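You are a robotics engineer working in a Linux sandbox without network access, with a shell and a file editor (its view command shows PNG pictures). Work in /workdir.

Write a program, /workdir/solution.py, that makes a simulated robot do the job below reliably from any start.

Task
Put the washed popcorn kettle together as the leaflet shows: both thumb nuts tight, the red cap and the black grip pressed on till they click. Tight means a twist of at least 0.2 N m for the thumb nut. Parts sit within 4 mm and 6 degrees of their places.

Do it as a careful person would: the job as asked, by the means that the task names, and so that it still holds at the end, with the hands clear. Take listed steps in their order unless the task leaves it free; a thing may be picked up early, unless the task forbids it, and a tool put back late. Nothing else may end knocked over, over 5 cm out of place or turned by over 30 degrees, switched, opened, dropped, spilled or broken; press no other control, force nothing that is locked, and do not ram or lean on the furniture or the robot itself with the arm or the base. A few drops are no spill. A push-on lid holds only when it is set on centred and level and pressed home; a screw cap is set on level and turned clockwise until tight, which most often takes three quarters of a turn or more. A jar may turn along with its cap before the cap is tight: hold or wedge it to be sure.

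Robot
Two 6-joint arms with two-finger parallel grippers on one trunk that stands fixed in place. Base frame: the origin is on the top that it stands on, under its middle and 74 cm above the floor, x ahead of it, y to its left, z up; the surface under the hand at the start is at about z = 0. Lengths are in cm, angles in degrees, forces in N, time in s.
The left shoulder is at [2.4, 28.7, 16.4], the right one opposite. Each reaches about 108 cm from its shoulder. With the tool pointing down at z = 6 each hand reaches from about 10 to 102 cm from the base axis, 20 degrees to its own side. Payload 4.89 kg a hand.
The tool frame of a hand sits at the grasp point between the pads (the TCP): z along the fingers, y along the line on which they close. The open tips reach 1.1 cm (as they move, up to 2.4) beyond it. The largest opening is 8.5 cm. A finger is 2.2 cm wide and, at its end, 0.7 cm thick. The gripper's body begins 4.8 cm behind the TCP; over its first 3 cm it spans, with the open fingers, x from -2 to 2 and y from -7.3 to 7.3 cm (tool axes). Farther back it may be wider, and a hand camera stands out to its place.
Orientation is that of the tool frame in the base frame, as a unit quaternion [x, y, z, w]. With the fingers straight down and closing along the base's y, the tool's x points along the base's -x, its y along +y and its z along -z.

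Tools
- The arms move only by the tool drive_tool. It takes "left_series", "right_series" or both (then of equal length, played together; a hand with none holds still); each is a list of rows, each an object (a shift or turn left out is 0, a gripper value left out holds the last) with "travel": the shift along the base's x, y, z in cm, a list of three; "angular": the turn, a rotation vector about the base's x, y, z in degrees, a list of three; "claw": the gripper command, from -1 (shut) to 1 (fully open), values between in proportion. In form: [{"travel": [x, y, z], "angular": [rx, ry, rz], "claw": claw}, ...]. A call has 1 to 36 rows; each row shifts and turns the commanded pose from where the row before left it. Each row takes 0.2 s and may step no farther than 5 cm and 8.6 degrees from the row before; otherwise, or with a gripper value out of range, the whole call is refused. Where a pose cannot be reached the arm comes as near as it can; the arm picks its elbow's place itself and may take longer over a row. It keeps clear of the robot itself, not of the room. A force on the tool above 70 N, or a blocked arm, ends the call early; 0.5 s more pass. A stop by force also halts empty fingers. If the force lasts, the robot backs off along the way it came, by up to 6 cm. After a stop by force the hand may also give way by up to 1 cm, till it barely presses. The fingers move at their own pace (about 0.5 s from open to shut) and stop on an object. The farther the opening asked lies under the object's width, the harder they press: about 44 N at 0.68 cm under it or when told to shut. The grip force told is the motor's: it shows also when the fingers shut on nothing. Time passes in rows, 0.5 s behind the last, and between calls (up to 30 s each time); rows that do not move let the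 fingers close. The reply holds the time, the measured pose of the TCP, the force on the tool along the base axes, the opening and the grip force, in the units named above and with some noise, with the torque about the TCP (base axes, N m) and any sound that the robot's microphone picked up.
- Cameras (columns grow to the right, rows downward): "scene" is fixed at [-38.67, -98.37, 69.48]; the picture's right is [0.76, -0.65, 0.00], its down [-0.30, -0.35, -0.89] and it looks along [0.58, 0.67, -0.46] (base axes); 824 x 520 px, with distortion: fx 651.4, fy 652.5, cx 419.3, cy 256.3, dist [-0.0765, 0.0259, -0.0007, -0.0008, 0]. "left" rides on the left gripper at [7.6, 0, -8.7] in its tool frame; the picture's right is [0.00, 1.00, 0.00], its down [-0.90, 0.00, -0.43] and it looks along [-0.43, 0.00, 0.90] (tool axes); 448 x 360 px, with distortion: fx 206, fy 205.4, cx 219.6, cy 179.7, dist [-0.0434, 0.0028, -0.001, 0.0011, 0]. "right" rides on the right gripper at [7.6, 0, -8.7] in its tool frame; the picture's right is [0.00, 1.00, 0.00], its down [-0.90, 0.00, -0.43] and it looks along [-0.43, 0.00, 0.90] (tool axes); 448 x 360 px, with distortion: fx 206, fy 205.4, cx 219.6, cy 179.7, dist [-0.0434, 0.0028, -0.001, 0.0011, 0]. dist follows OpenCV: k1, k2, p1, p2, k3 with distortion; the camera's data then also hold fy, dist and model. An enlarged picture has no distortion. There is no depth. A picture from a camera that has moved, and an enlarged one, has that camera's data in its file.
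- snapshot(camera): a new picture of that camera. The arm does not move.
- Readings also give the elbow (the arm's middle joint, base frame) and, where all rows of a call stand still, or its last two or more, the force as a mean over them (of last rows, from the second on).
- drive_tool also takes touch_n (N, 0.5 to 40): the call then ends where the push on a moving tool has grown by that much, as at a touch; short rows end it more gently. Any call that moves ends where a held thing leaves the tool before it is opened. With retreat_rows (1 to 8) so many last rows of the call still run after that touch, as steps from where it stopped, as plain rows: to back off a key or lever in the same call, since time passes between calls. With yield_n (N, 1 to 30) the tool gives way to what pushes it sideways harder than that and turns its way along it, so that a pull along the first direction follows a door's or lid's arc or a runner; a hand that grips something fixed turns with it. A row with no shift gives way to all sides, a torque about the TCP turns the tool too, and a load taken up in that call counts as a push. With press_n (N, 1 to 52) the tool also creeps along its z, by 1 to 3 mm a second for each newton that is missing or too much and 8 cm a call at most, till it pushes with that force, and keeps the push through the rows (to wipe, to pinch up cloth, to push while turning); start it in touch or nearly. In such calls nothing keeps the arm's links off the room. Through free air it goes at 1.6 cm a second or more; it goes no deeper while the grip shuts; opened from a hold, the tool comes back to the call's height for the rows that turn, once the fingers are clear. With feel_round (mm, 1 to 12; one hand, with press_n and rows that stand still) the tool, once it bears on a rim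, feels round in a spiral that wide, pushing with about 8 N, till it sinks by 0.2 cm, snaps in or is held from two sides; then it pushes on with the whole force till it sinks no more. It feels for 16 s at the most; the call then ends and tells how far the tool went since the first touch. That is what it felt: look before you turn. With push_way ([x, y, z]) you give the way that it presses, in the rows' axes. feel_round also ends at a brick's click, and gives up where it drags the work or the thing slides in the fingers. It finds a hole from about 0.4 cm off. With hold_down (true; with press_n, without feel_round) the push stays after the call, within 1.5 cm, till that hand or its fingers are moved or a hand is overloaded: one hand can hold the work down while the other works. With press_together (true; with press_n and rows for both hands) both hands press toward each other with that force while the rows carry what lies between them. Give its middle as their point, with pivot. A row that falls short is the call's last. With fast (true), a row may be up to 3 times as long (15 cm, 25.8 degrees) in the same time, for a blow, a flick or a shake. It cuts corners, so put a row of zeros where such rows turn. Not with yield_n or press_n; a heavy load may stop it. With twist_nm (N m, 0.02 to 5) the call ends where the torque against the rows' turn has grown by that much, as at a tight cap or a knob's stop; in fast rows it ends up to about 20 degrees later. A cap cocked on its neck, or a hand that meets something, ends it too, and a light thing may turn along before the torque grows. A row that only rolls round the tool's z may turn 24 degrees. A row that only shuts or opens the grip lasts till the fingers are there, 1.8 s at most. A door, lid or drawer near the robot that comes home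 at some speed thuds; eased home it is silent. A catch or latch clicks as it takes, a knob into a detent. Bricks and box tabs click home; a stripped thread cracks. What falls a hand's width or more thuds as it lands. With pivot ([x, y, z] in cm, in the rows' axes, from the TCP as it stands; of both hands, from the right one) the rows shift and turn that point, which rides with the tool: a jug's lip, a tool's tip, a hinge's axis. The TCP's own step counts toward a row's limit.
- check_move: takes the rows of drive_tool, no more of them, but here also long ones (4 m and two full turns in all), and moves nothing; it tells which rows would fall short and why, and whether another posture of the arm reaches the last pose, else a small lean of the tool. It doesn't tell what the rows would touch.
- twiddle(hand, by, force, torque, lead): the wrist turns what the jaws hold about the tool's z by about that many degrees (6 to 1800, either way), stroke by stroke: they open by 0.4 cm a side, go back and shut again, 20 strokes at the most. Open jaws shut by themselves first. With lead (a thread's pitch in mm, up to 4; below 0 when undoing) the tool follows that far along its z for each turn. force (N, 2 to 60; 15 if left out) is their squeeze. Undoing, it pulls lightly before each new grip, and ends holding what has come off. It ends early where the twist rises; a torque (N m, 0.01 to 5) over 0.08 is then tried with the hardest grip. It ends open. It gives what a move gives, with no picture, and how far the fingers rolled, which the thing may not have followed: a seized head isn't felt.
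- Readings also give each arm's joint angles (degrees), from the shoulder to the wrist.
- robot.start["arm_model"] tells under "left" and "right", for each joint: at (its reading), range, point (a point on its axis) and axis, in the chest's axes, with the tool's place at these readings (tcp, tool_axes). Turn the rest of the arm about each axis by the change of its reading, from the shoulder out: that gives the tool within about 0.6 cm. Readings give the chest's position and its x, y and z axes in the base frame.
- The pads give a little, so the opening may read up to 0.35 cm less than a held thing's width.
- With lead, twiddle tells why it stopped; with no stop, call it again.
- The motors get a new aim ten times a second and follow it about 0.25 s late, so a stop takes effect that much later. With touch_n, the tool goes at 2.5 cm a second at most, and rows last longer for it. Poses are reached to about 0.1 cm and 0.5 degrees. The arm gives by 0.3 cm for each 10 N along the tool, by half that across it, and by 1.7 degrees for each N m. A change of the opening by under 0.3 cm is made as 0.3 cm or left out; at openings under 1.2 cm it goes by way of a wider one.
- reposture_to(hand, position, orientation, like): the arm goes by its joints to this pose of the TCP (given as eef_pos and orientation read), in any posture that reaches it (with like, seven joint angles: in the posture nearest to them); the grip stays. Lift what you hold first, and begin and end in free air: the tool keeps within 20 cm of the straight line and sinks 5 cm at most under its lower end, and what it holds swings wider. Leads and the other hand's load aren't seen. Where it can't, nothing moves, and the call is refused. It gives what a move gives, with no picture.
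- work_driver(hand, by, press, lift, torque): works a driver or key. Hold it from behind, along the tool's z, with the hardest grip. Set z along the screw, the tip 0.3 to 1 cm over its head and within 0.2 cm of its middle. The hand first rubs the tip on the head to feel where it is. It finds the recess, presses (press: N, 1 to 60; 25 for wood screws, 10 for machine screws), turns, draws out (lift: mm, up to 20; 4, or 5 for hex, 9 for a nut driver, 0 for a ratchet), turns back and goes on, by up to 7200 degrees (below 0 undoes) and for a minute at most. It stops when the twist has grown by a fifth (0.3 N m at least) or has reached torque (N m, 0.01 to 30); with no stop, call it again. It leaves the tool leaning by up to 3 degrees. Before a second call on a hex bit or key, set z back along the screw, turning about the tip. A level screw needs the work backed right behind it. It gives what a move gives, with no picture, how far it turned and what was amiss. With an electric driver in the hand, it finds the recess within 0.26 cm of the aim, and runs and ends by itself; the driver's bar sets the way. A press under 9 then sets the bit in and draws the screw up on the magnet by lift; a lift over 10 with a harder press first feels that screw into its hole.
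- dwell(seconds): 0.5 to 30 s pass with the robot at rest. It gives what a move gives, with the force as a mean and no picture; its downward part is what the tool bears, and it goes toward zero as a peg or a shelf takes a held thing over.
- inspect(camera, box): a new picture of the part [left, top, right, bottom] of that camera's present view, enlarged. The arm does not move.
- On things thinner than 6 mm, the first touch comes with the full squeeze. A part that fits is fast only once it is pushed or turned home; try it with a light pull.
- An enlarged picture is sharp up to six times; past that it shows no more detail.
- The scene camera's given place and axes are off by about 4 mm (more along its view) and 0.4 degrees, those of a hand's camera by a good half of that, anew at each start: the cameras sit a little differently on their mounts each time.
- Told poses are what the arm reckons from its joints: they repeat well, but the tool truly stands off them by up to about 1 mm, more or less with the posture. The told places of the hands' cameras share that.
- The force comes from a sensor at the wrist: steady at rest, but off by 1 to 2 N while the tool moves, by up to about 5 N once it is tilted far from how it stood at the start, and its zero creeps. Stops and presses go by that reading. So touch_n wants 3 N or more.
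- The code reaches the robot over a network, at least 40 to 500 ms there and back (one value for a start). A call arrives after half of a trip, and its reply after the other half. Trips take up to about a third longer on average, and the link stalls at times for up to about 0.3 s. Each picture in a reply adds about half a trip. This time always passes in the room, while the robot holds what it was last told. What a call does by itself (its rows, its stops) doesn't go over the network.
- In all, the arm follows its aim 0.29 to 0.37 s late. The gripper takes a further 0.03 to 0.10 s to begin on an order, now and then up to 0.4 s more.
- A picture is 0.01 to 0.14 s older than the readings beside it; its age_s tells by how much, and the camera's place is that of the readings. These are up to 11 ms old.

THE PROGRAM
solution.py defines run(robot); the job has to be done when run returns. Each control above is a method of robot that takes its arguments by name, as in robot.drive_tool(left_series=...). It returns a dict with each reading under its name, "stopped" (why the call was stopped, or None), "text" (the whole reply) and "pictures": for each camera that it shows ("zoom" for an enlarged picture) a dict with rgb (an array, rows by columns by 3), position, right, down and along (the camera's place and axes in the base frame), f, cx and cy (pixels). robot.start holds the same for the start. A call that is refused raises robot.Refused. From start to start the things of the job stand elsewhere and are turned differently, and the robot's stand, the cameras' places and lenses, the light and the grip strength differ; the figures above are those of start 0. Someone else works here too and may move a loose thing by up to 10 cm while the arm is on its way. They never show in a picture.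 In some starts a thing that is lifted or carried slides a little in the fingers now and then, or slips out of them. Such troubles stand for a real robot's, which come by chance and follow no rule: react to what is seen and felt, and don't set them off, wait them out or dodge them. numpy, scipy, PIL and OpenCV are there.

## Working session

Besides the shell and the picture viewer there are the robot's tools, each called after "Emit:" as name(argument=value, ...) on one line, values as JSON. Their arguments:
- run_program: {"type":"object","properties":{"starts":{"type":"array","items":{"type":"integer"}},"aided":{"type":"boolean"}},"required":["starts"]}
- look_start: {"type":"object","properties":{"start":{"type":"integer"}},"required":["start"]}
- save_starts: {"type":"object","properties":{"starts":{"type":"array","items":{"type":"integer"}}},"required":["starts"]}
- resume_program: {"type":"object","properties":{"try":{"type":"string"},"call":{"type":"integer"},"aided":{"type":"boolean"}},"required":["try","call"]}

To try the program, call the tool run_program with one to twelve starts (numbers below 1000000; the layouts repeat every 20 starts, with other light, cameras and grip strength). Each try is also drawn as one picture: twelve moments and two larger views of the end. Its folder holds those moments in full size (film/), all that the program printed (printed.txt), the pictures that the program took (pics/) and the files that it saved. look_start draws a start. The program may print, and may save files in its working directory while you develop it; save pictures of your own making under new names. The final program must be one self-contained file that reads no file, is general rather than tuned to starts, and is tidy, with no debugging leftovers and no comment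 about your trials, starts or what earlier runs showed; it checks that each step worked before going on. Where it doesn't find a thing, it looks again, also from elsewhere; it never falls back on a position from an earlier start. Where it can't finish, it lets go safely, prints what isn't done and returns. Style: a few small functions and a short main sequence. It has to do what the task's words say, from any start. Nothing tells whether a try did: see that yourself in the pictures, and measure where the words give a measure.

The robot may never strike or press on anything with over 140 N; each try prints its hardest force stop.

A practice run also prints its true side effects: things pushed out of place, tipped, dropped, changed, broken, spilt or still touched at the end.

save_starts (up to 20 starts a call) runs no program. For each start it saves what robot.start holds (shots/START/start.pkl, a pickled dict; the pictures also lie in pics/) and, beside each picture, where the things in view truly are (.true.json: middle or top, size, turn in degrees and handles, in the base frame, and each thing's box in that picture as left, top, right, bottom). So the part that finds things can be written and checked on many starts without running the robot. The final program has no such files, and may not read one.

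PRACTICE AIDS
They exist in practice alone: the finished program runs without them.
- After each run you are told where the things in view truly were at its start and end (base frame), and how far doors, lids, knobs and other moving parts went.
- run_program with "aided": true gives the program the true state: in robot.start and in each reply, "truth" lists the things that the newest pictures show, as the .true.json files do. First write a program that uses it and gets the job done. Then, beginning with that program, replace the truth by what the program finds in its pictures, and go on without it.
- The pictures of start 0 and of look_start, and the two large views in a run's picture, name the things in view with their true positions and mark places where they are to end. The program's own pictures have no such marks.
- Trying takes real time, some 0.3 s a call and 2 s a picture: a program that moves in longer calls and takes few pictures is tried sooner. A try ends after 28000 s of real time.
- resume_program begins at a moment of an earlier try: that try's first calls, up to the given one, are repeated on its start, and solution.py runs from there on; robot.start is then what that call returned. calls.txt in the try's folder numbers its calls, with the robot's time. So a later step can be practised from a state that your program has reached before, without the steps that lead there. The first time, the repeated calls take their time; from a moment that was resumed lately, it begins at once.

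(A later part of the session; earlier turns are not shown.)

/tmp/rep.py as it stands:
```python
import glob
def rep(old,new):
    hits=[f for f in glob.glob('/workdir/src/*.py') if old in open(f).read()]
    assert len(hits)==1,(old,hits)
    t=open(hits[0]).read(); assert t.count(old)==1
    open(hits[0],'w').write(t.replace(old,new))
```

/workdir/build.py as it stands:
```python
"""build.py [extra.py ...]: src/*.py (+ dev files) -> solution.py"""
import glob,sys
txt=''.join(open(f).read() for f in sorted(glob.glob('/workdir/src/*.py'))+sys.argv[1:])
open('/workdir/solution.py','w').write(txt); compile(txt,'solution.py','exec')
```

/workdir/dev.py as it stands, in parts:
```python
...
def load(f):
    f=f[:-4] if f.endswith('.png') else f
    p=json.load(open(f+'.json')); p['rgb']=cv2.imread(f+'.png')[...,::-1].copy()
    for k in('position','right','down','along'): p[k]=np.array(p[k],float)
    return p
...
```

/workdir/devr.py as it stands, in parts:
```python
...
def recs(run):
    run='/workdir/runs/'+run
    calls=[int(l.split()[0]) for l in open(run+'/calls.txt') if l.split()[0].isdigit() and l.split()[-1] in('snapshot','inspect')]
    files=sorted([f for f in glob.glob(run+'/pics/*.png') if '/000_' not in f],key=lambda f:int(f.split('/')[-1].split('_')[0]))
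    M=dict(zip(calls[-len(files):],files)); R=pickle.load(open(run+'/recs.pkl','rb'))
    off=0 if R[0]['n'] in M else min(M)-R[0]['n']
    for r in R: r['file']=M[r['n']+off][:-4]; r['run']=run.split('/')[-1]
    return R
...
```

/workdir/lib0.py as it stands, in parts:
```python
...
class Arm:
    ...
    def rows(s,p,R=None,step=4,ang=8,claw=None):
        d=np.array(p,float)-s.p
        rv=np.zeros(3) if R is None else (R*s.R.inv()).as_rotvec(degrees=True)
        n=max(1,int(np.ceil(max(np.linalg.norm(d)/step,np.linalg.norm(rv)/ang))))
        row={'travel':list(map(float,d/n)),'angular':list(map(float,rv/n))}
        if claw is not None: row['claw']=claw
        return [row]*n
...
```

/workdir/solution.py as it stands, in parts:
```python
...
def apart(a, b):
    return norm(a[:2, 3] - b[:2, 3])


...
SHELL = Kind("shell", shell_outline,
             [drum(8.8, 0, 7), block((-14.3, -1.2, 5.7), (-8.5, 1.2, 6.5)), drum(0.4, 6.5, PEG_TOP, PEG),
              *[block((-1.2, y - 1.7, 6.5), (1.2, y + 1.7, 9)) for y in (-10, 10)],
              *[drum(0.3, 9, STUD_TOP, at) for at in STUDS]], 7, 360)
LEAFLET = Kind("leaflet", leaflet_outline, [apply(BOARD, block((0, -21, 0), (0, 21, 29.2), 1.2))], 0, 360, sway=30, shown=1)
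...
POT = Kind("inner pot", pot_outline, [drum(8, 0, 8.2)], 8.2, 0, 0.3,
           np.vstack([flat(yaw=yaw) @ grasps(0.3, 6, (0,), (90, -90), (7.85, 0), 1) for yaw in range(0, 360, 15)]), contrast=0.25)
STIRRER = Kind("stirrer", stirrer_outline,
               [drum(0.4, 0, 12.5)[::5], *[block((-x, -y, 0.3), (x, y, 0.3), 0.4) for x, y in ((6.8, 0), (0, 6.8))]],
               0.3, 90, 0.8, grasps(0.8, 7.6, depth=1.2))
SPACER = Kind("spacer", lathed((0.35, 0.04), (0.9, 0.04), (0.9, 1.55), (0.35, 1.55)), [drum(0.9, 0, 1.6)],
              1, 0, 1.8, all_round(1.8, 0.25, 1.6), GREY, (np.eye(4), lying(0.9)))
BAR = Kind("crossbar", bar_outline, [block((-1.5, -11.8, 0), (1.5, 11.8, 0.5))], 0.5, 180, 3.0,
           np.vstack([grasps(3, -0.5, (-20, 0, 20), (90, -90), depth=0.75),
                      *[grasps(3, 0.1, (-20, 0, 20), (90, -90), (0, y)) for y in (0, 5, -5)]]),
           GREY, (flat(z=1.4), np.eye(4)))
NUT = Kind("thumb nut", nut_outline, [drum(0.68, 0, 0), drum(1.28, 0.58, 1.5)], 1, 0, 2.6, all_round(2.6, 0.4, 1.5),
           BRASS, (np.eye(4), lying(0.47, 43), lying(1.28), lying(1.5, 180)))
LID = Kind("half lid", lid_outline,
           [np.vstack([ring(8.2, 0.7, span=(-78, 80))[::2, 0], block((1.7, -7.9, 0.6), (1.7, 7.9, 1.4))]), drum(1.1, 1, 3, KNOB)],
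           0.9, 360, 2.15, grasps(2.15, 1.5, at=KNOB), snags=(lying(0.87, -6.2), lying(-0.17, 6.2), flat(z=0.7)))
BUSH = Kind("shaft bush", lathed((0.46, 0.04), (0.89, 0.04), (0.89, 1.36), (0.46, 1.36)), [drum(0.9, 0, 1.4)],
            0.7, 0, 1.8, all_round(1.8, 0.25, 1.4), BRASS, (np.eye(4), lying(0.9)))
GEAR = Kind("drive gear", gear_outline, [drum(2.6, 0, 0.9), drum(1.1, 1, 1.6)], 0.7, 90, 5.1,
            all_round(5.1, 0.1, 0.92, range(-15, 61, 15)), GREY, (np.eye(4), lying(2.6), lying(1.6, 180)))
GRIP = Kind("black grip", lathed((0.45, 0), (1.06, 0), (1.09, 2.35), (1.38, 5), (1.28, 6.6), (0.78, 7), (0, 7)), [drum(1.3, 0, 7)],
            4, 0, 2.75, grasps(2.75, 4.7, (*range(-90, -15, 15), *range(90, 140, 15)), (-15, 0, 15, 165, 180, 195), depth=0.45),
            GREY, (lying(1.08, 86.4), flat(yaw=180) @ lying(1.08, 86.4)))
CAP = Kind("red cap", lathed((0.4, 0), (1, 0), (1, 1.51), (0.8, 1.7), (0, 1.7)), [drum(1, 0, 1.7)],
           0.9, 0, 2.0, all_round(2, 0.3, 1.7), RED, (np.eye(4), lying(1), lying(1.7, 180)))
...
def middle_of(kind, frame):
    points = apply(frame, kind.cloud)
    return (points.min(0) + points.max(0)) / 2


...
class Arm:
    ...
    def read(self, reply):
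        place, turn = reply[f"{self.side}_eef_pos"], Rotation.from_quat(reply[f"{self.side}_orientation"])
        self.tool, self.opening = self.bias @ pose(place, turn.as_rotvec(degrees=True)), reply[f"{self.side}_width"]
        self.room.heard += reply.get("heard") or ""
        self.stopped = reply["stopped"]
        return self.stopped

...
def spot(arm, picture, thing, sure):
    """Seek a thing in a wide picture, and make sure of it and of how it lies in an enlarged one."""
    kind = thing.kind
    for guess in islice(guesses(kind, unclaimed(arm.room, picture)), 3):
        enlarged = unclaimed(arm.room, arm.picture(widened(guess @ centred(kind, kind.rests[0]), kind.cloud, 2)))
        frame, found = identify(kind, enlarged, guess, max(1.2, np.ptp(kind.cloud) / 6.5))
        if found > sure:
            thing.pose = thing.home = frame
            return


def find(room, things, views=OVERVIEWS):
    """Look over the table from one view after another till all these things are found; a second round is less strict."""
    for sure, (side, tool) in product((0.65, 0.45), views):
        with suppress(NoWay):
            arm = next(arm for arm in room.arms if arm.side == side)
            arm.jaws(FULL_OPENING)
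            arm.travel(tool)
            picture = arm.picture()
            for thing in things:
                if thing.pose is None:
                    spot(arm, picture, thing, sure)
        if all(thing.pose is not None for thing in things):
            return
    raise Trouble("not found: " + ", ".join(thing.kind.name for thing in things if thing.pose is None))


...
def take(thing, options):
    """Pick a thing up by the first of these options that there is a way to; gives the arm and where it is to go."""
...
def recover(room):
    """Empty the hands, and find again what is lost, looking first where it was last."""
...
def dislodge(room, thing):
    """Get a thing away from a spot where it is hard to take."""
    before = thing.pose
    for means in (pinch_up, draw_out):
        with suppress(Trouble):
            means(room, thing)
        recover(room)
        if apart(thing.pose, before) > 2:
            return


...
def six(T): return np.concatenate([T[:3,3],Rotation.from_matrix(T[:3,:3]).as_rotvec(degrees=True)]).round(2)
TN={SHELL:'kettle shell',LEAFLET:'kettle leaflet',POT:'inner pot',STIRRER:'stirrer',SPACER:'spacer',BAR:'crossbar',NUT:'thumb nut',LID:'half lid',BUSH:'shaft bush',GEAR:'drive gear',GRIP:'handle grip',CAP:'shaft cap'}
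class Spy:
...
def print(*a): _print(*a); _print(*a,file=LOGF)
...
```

```bash
cd /workdir && for r in 054 055; do echo == $r; awk '$1>=80 && $1<=120' runs/${r}_start211/log.txt | grep "see" | grep -v " 0\.[0-5]. at" | cut -c1-150; done
```

```text
== 054
 85  108    see r crossbar 1.00 at [ 42.72 -24.68   1.4 ] yaw 6.1 tilt 0 n 228 d [ 0.19 -0.07] -1.3 true-c [ 0.1 -0.   0.1] yaw -84.0 tilt 0
 85  108    see r crossbar 0.66 at [ 42.47 -24.53   0.  ] yaw 6.1 tilt 0 n 228 d [-0.06  0.09] -1.3 true-c [ 0.3 -0.2  1.4] yaw -84.0 tilt 0
 86  108    see r half lid 0.88 at [ 8.59 18.52  0.  ] yaw -92.4 tilt 0 n 195 d [-0.48  0.17] -4.1 true-c [ 0.  -0.2 -0.3] yaw -2.0 tilt 0
 87  108    see r stirrer 0.97 at [ 21.95 -18.91   0.  ] yaw 0.1 tilt 0 n 506 d [ 0.2  -0.03] -0.7 true-c [0.1 0.  0.1] yaw 0.0 tilt 0
 91  108    see r thumb nut 0.99 at [ 33.11 -16.94   0.  ] yaw -0.5 tilt 0 n 121 d [ 0.12 -0.19] 0.0 true-c [-0.  -0.1  0.1] yaw -7.0 tilt 0
 92  108    see r thumb nut 0.94 at [ 22.85 -39.44   0.  ] yaw -0.5 tilt 0 n 121 d [0.11 0.3 ] -0.0 true-c [0.  0.  0.1] yaw -114.0 tilt 0
 93  108    see r red cap 0.83 at [ 29.75 -34.87   0.  ] yaw -0.5 tilt 0 n 113 d [0.01 0.13] 0.0 true-c [ 0.  -0.   0.1] yaw -76.0 tilt 0
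 93  108    see r red cap 0.62 at [ 29.12 -34.67   1.  ] yaw 162.8 tilt 90 n 99 d [-1.48  0.33] 163.3 true-c [-0.1  0.  -0.1] yaw -76.0 tilt 0
 93  108    see r red cap 0.68 at [ 29.85 -34.9    1.7 ] yaw 179.5 tilt 180 n 113 d [0.09 0.1 ] 0.0 true-c [-0.  0.  0.] yaw -76.0 tilt 0
 94  108    see r shaft bush 1.00 at [ 40.55 -43.05   0.  ] yaw -0.5 tilt 0 n 100 d [0.3 0.2] 0.0 true-c [0.  0.1 0. ] yaw -11.0 tilt 0
 95  108    see r spacer 0.93 at [ 46.1 -45.6   0. ] yaw -0.5 tilt 0 n 99 d [0.35 0.15] -0.0 true-c [-0.  0.  0.] yaw -107.0 tilt 0
 96  108    see r spacer 0.98 at [ 24.61 -30.92   0.  ] yaw -0.5 tilt 0 n 107 d [0.11 0.08] 0.0 true-c [0.1 0.  0. ] yaw 104.0 tilt 0
104  122    see r half lid 0.91 at [41.36 33.08  0.  ] yaw -166.0 tilt 0 n 230 d [0.17 0.28] -3.2 true-c [-0.8 -0.9 -0.3] yaw -76.0 tilt 0
110  122    see r drive gear 0.66 at [20.6  35.81  2.6 ] yaw 11.8 tilt 90 n 161 d [1.16 0.48] 43.0 true-c [14.4 10.  -1.8] yaw -83.0 tilt 0
117  140    see l inner pot 0.95 at [58.91 28.54  0.  ] yaw -0.5 tilt 0 n 204 d [0.27 0.22] 0.0 true-c [ 0.1 -0.   0. ] yaw -178.0 tilt 0
== 055
 85  108    see r crossbar 1.00 at [ 42.76 -24.75   1.4 ] yaw 6.1 tilt 0 n 228 d [ 0.23 -0.13] -1.3 true-c [0.  0.  0.1] yaw -84.0 tilt 0
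 85  108    see r crossbar 0.66 at [ 42.51 -24.58   0.  ] yaw 6.1 tilt 0 n 228 d [-0.02  0.03] -1.3 true-c [ 0.3 -0.1  1.4] yaw -84.0 tilt 0
 86  108    see r half lid 0.89 at [ 8.67 18.42  0.  ] yaw -92.4 tilt 0 n 198 d [-1.58  0.07] 1.6 true-c [-0.1 -0.1 -0.3] yaw -2.0 tilt 0
 87  108    see r stirrer 0.97 at [ 22.   -18.97   0.  ] yaw 0.1 tilt 0 n 506 d [-0.02  0.18] -0.7 true-c [-0.   0.1  0. ] yaw 0.0 tilt 0
 92  108    see r thumb nut 1.00 at [ 33.14 -16.99   0.  ] yaw -0.5 tilt 0 n 121 d [0.15 0.01] 0.0 true-c [-0.  -0.   0.1] yaw -7.0 tilt 0
 93  108    see r thumb nut 0.93 at [ 22.88 -39.49   0.  ] yaw -0.5 tilt 0 n 121 d [0.39 0.26] -0.0 true-c [0.  0.1 0.1] yaw -114.0 tilt 0
 94  108    see r red cap 0.82 at [ 29.8  -34.92   0.  ] yaw -0.5 tilt 0 n 113 d [0.05 0.07] 0.0 true-c [-0.   0.   0.1] yaw -76.0 tilt 0
 94  108    see r red cap 0.63 at [ 29.17 -34.73   1.  ] yaw 162.7 tilt 90 n 99 d [-1.43  0.27] 163.2 true-c [-0.2  0.1 -0.1] yaw -76.0 tilt 0
 94  108    see r red cap 0.68 at [ 29.89 -34.95   1.7 ] yaw 179.5 tilt 180 n 113 d [0.13 0.04] 0.0 true-c [-0.1  0.1  0. ] yaw -76.0 tilt 0
 95  108    see r shaft bush 1.00 at [ 40.58 -43.09   0.  ] yaw -0.5 tilt 0 n 100 d [0.33 0.16] 0.0 true-c [0.  0.1 0. ] yaw -11.0 tilt 0
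 96  108    see r spacer 0.94 at [ 46.13 -45.65   0.  ] yaw -0.5 tilt 0 n 99 d [0.13 0.1 ] 0.0 true-c [-0.   0.1  0. ] yaw -107.0 tilt 0
 97  108    see r spacer 0.97 at [ 24.65 -30.97   0.  ] yaw -0.5 tilt 0 n 107 d [0.15 0.03] 0.0 true-c [0.  0.1 0. ] yaw 104.0 tilt 0
105  122    see r half lid 0.90 at [41.41 33.    0.  ] yaw -166.1 tilt 0 n 230 d [-0.13  0.55] -3.3 true-c [-0.8 -0.8 -0.3] yaw -76.0 tilt 0
111  122    see r drive gear 0.64 at [20.69 35.6   2.6 ] yaw 10.3 tilt 90 n 163 d [1.25 0.27] 41.5 true-c [14.4 10.2 -1.8] yaw -83.0 tilt 0
118  140    see l inner pot 0.96 at [58.93 28.52  0.  ] yaw -0.5 tilt 0 n 203 d [0.29 0.2 ] 0.0 true-c [ 0.1 -0.   0. ] yaw -178.0 tilt 0
119  140    see l black grip 0.81 at [18.62 40.07  1.08] yaw 96.1 tilt 86 n 180 d [ 0.11 -0.13] -2.0 true-c [ 0.1  0.  -0. ] yaw 96.0 tilt 87
120  140    see l drive gear 0.98 at [34.28 45.68  0.  ] yaw 6.9 tilt 0 n 276 d [0.03 0.18] 38.1 true-c [0.1 0.  0. ] yaw -83.0 tilt 0
```

```bash
cd /workdir && python3 build.py && cat > /tmp/fp.py <<'E'
import pickle,glob,collections
exec(open('/workdir/solution.py').read())
TN={SHELL:'kettle shell',LEAFLET:'kettle leaflet',POT:'inner pot',STIRRER:'stirrer',SPACER:'spacer',BAR:'crossbar',NUT:'thumb nut',LID:'half lid',BUSH:'shaft bush',GEAR:'drive gear',GRIP:'handle grip',CAP:'shaft cap'}
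K={k.name:k for k in TN}; rows=[]
for f in sorted(glob.glob('/workdir/runs/0[2-9]*/recs.pkl')):
    if int(f.split('/')[-2][:3])<28: continue
    try: R=pickle.load(open(f,'rb'))
    except Exception as e: continue
    G=collections.defaultdict(list)
    for r in R:
        if r['tag']=='refine' and r['reach']>=1.2 and r['kind'] in K: G[r['n'],r['kind']].append(r)
    for (n,k),rs in G.items():
        r=max(rs,key=lambda r:r['found']); c=middle_of(K[k],r['frame'])
        if not r['truth']: continue
        d=min([norm((u['centre']-c)[:2]) for u in r['truth'] if u['name']==TN[K[k]]]+[99])
        near=min(r['truth'],key=lambda u:norm((u['centre']-c)[:2]))
        rows.append((k,d<2.5,r['found'],norm(r['cam'][:3,3]-c),[x is r for x in rs].index(True),f.split('/')[-2],n,near['name'],norm((near['centre']-c)[:2])))
print(len(rows),len({r[5] for r in rows}))
for k in K:
    T=np.array([r[2:4] for r in rows if r[0]==k and r[1]])
    if len(T): print(k,len(T),'true found pct',np.percentile(T[:,0],[1,5,25,50]).round(2),'near',np.percentile(T[T[:,1]<57,0],[1,5,25,50]).round(2) if (T[:,1]<57).any() else '','dist',np.percentile(T[:,1],[5,50,95]).round())
for r in sorted([r for r in rows if not r[1] and r[2]>.53],key=lambda r:-r[2])[:50]: print(r[0],'%.2f d %.0f rest %d'%r[2:5],r[5:8],'%.1f'%r[8])
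E
python3 /tmp/fp.py
```

```text
720 26
shell 37 true found pct [0.9  0.91 0.94 0.96] near [0.9  0.91 0.94 0.96] dist [41. 41. 45.]
inner pot 53 true found pct [0.86 0.92 0.95 0.98] near [0.89 0.93 0.96 0.99] dist [41. 44. 64.]
stirrer 26 true found pct [0.73 0.76 0.9  0.95] near [0.73 0.76 0.87 0.94] dist [47. 53. 59.]
spacer 54 true found pct [0.63 0.87 0.95 0.97] near [0.58 0.77 0.94 0.97] dist [49. 56. 67.]
crossbar 24 true found pct [1. 1. 1. 1.] near [1. 1. 1. 1.] dist [50. 52. 54.]
thumb nut 56 true found pct [0.79 0.89 0.95 0.98] near [0.76 0.86 0.94 0.98] dist [47. 57. 70.]
half lid 49 true found pct [0.76 0.79 0.89 0.91] near [0.88 0.88 0.89 0.9 ] dist [57. 64. 86.]
shaft bush 30 true found pct [0.75 0.86 0.96 0.99] near [0.75 0.9  0.97 0.99] dist [47. 54. 73.]
drive gear 22 true found pct [0.88 0.89 0.89 0.91] near [0.91 0.91 0.91 0.92] dist [55. 65. 70.]
black grip 32 true found pct [0.53 0.59 0.74 0.78] near [0.63 0.65 0.75 0.77] dist [48. 61. 75.]
red cap 29 true found pct [0.76 0.77 0.82 0.86] near [0.76 0.77 0.79 0.83] dist [50. 56. 71.]
shell 0.91 d 60 rest 0 ('049_start181', 12, 'stirrer') 23.1
shell 0.91 d 65 rest 0 ('054_start205', 12, 'shaft cap') 15.3
shell 0.89 d 60 rest 0 ('055_start206', 12, 'thumb nut') 22.6
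shell 0.88 d 62 rest 0 ('028_start94', 12, 'thumb nut') 20.0
leaflet 0.88 d 41 rest 0 ('030_start100', 13, 'kettle leaflet') 3.8
shell 0.87 d 60 rest 0 ('028_start93', 12, 'thumb nut') 22.2
shell 0.87 d 60 rest 0 ('030_start93', 12, 'thumb nut') 22.2
leaflet 0.87 d 41 rest 0 ('028_start100', 13, 'kettle leaflet') 3.8
shell 0.86 d 62 rest 0 ('055_start214', 12, 'thumb nut') 20.3
leaflet 0.86 d 41 rest 0 ('028_start95', 13, 'kettle leaflet') 3.0
leaflet 0.86 d 42 rest 0 ('049_start196', 13, 'kettle leaflet') 3.1
shell 0.86 d 62 rest 0 ('054_start214', 12, 'thumb nut') 20.3
leaflet 0.85 d 42 rest 0 ('028_start97', 14, 'kettle leaflet') 3.2
leaflet 0.85 d 40 rest 0 ('030_start93', 13, 'kettle leaflet') 3.0
leaflet 0.85 d 42 rest 0 ('054_start205', 13, 'kettle leaflet') 3.1
leaflet 0.84 d 42 rest 0 ('028_start96', 13, 'kettle leaflet') 3.6
leaflet 0.84 d 42 rest 0 ('030_start96', 13, 'kettle leaflet') 3.6
leaflet 0.84 d 42 rest 0 ('030_start97', 14, 'kettle leaflet') 3.2
leaflet 0.84 d 42 rest 0 ('049_start192', 14, 'kettle leaflet') 3.0
shell 0.84 d 61 rest 0 ('054_start213', 12, 'thumb nut') 22.2
shell 0.84 d 61 rest 0 ('055_start213', 12, 'thumb nut') 22.1
shell 0.84 d 60 rest 0 ('028_start110', 12, 'half lid') 22.5
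leaflet 0.83 d 40 rest 0 ('028_start93', 13, 'kettle leaflet') 3.0
leaflet 0.83 d 44 rest 0 ('054_start211', 15, 'kettle leaflet') 3.5
leaflet 0.83 d 44 rest 0 ('055_start211', 15, 'kettle leaflet') 3.5
leaflet 0.82 d 42 rest 0 ('028_start98', 13, 'kettle leaflet') 3.3
leaflet 0.82 d 40 rest 0 ('055_start213', 13, 'kettle leaflet') 3.7
leaflet 0.82 d 38 rest 0 ('055_start214', 13, 'kettle leaflet') 2.6
leaflet 0.82 d 40 rest 0 ('054_start213', 13, 'kettle leaflet') 3.7
leaflet 0.82 d 38 rest 0 ('054_start214', 13, 'kettle leaflet') 2.6
leaflet 0.80 d 39 rest 0 ('028_start110', 13, 'kettle leaflet') 3.3
leaflet 0.80 d 39 rest 0 ('049_start181', 13, 'kettle leaflet') 2.9
leaflet 0.78 d 38 rest 0 ('028_start94', 13, 'kettle leaflet') 3.0
leaflet 0.73 d 45 rest 0 ('049_start187', 14, 'kettle leaflet') 3.5
leaflet 0.72 d 39 rest 0 ('055_start206', 13, 'kettle leaflet') 3.2
drive gear 0.69 d 79 rest 1 ('054_start205', 81, 'half lid') 6.4
drive gear 0.68 d 78 rest 1 ('028_start110', 79, 'half lid') 1.4
drive gear 0.66 d 71 rest 1 ('054_start211', 110, 'handle grip') 1.2
drive gear 0.64 d 71 rest 1 ('055_start211', 111, 'handle grip') 1.4
shell 0.61 d 65 rest 0 ('049_start192', 12, 'spacer') 9.0
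shell 0.60 d 63 rest 0 ('028_start98', 12, 'spacer') 15.6
shell 0.59 d 64 rest 0 ('049_start187', 12, 'shaft bush') 14.3
shell 0.59 d 65 rest 0 ('054_start211', 12, 'thumb nut') 19.8
shell 0.58 d 63 rest 0 ('030_start97', 12, 'stirrer') 21.6
shell 0.58 d 64 rest 0 ('028_start95', 12, 'stirrer') 26.4
shell 0.58 d 64 rest 0 ('049_start196', 12, 'stirrer') 23.1
shell 0.58 d 61 rest 0 ('030_start100', 12, 'stirrer') 21.2
shell 0.58 d 64 rest 0 ('030_start96', 12, 'stirrer') 23.3
shell 0.57 d 61 rest 0 ('028_start100', 12, 'stirrer') 21.2
shell 0.57 d 63 rest 0 ('028_start97', 12, 'stirrer') 21.6
```

```bash
cd /workdir && python3 - <<'E'
exec(open('/tmp/rep.py').read())
rep('''    """Seek a thing in a wide picture, and make sure of it and of how it lies in an enlarged one."""''',
'''    """Seek a thing in a wide picture, and make sure of it and of how it lies in an enlarged one; more so from far off."""''')
rep('''        if found > sure:
            thing.pose = thing.home = frame''','''        if found > sure + np.clip(0.01 * (norm((frame - enlarged.pose)[:3, 3]) - 60), 0, 0.15):
            thing.pose = thing.home = frame''')
rep('''till all these things are found; a second round is less strict."""
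    for sure, (side, tool) in product((0.65, 0.45), views):''','''till all these things are found; later rounds are less strict."""
    for sure, (side, tool) in product((0.65, 0.55, 0.45), views):''')
rep('''    """Get a thing away from a spot where it is hard to take."""
    before = thing.pose
    for means in (pinch_up, draw_out):
        with suppress(Trouble):
            means(room, thing)
        recover(room)
        if apart(thing.pose, before) > 2:
            return
''','''    """Get a thing away from a spot where it is hard to take, if a new search still finds it there."""
    before, thing.pose = thing.pose, None
    recover(room)
    for means in (pinch_up, draw_out):
        if apart(thing.pose, before) < 2:
            with suppress(Trouble):
                means(room, thing)
            recover(room)
''')
E
python3 build.py && md5sum solution.py && cp solution.py /tmp/solution_056.py && rm -rf /tmp/src_056 && cp -r src /tmp/src_056 && diff /tmp/solution_050.py solution.py
```

```text
cdd551443dfe3cc233fc991d08a6d66c  solution.py
502a503
>     contrast: float = 0.5           # how far its tint must stand out from what is round it, to be worth a close look
534c535
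<            np.vstack([flat(yaw=yaw) @ grasps(0.3, 6, (0,), (90, -90), (7.85, 0), 1) for yaw in range(0, 360, 15)]))
---
>            np.vstack([flat(yaw=yaw) @ grasps(0.3, 6, (0,), (90, -90), (7.85, 0), 1) for yaw in range(0, 360, 15)]), contrast=0.25)
616c617
<     while scores.max() > 0.5:
---
>     while scores.max() > kind.contrast:
896a898
>              ("left", pointing((67, 14, 33), 0, 25)), ("left", pointing((68, 32, 34), 0, 25)),
899c901,902
<              ("right", pointing((30, -66, 28), -30, 50)), ("right", pointing((50, -20, 32), 90, 25))]
---
>              ("right", pointing((30, -66, 28), -30, 50)), ("right", pointing((50, -20, 32), 90, 25)),
>              ("right", pointing((66, -62, 36), 0, 25))]
981c984
<     """Seek a thing in a wide picture, and make sure of it and of how it lies in an enlarged one."""
---
>     """Seek a thing in a wide picture, and make sure of it and of how it lies in an enlarged one; more so from far off."""
986c989
<         if found > sure:
---
>         if found > sure + np.clip(0.01 * (norm((frame - enlarged.pose)[:3, 3]) - 60), 0, 0.15):
992,993c995,996
<     """Look over the table from one view after another till all these things are found; a second round is less strict."""
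<     for sure, (side, tool) in product((0.65, 0.45), views):
---
>     """Look over the table from one view after another till all these things are found; later rounds are less strict."""
>     for sure, (side, tool) in product((0.65, 0.55, 0.45), views):
1381c1384
<             find(room, [thing], sorted(OVERVIEWS[:6], key=lambda view: apart(view[1], thing.home)) + OVERVIEWS[6:])
---
>             find(room, [thing], sorted(OVERVIEWS[:8], key=lambda view: apart(view[1], thing.home)) + OVERVIEWS[8:])
1385,1386c1388,1390
<     """Get a thing away from a spot where it is hard to take."""
<     before = thing.pose
---
>     """Get a thing away from a spot where it is hard to take, if a new search still finds it there."""
>     before, thing.pose = thing.pose, None
>     recover(room)
1388,1392c1392,1395
<         with suppress(Trouble):
<             means(room, thing)
<         recover(room)
<         if apart(thing.pose, before) > 2:
<             return
---
>         if apart(thing.pose, before) < 2:
>             with suppress(Trouble):
>                 means(room, thing)
>             recover(room)
```

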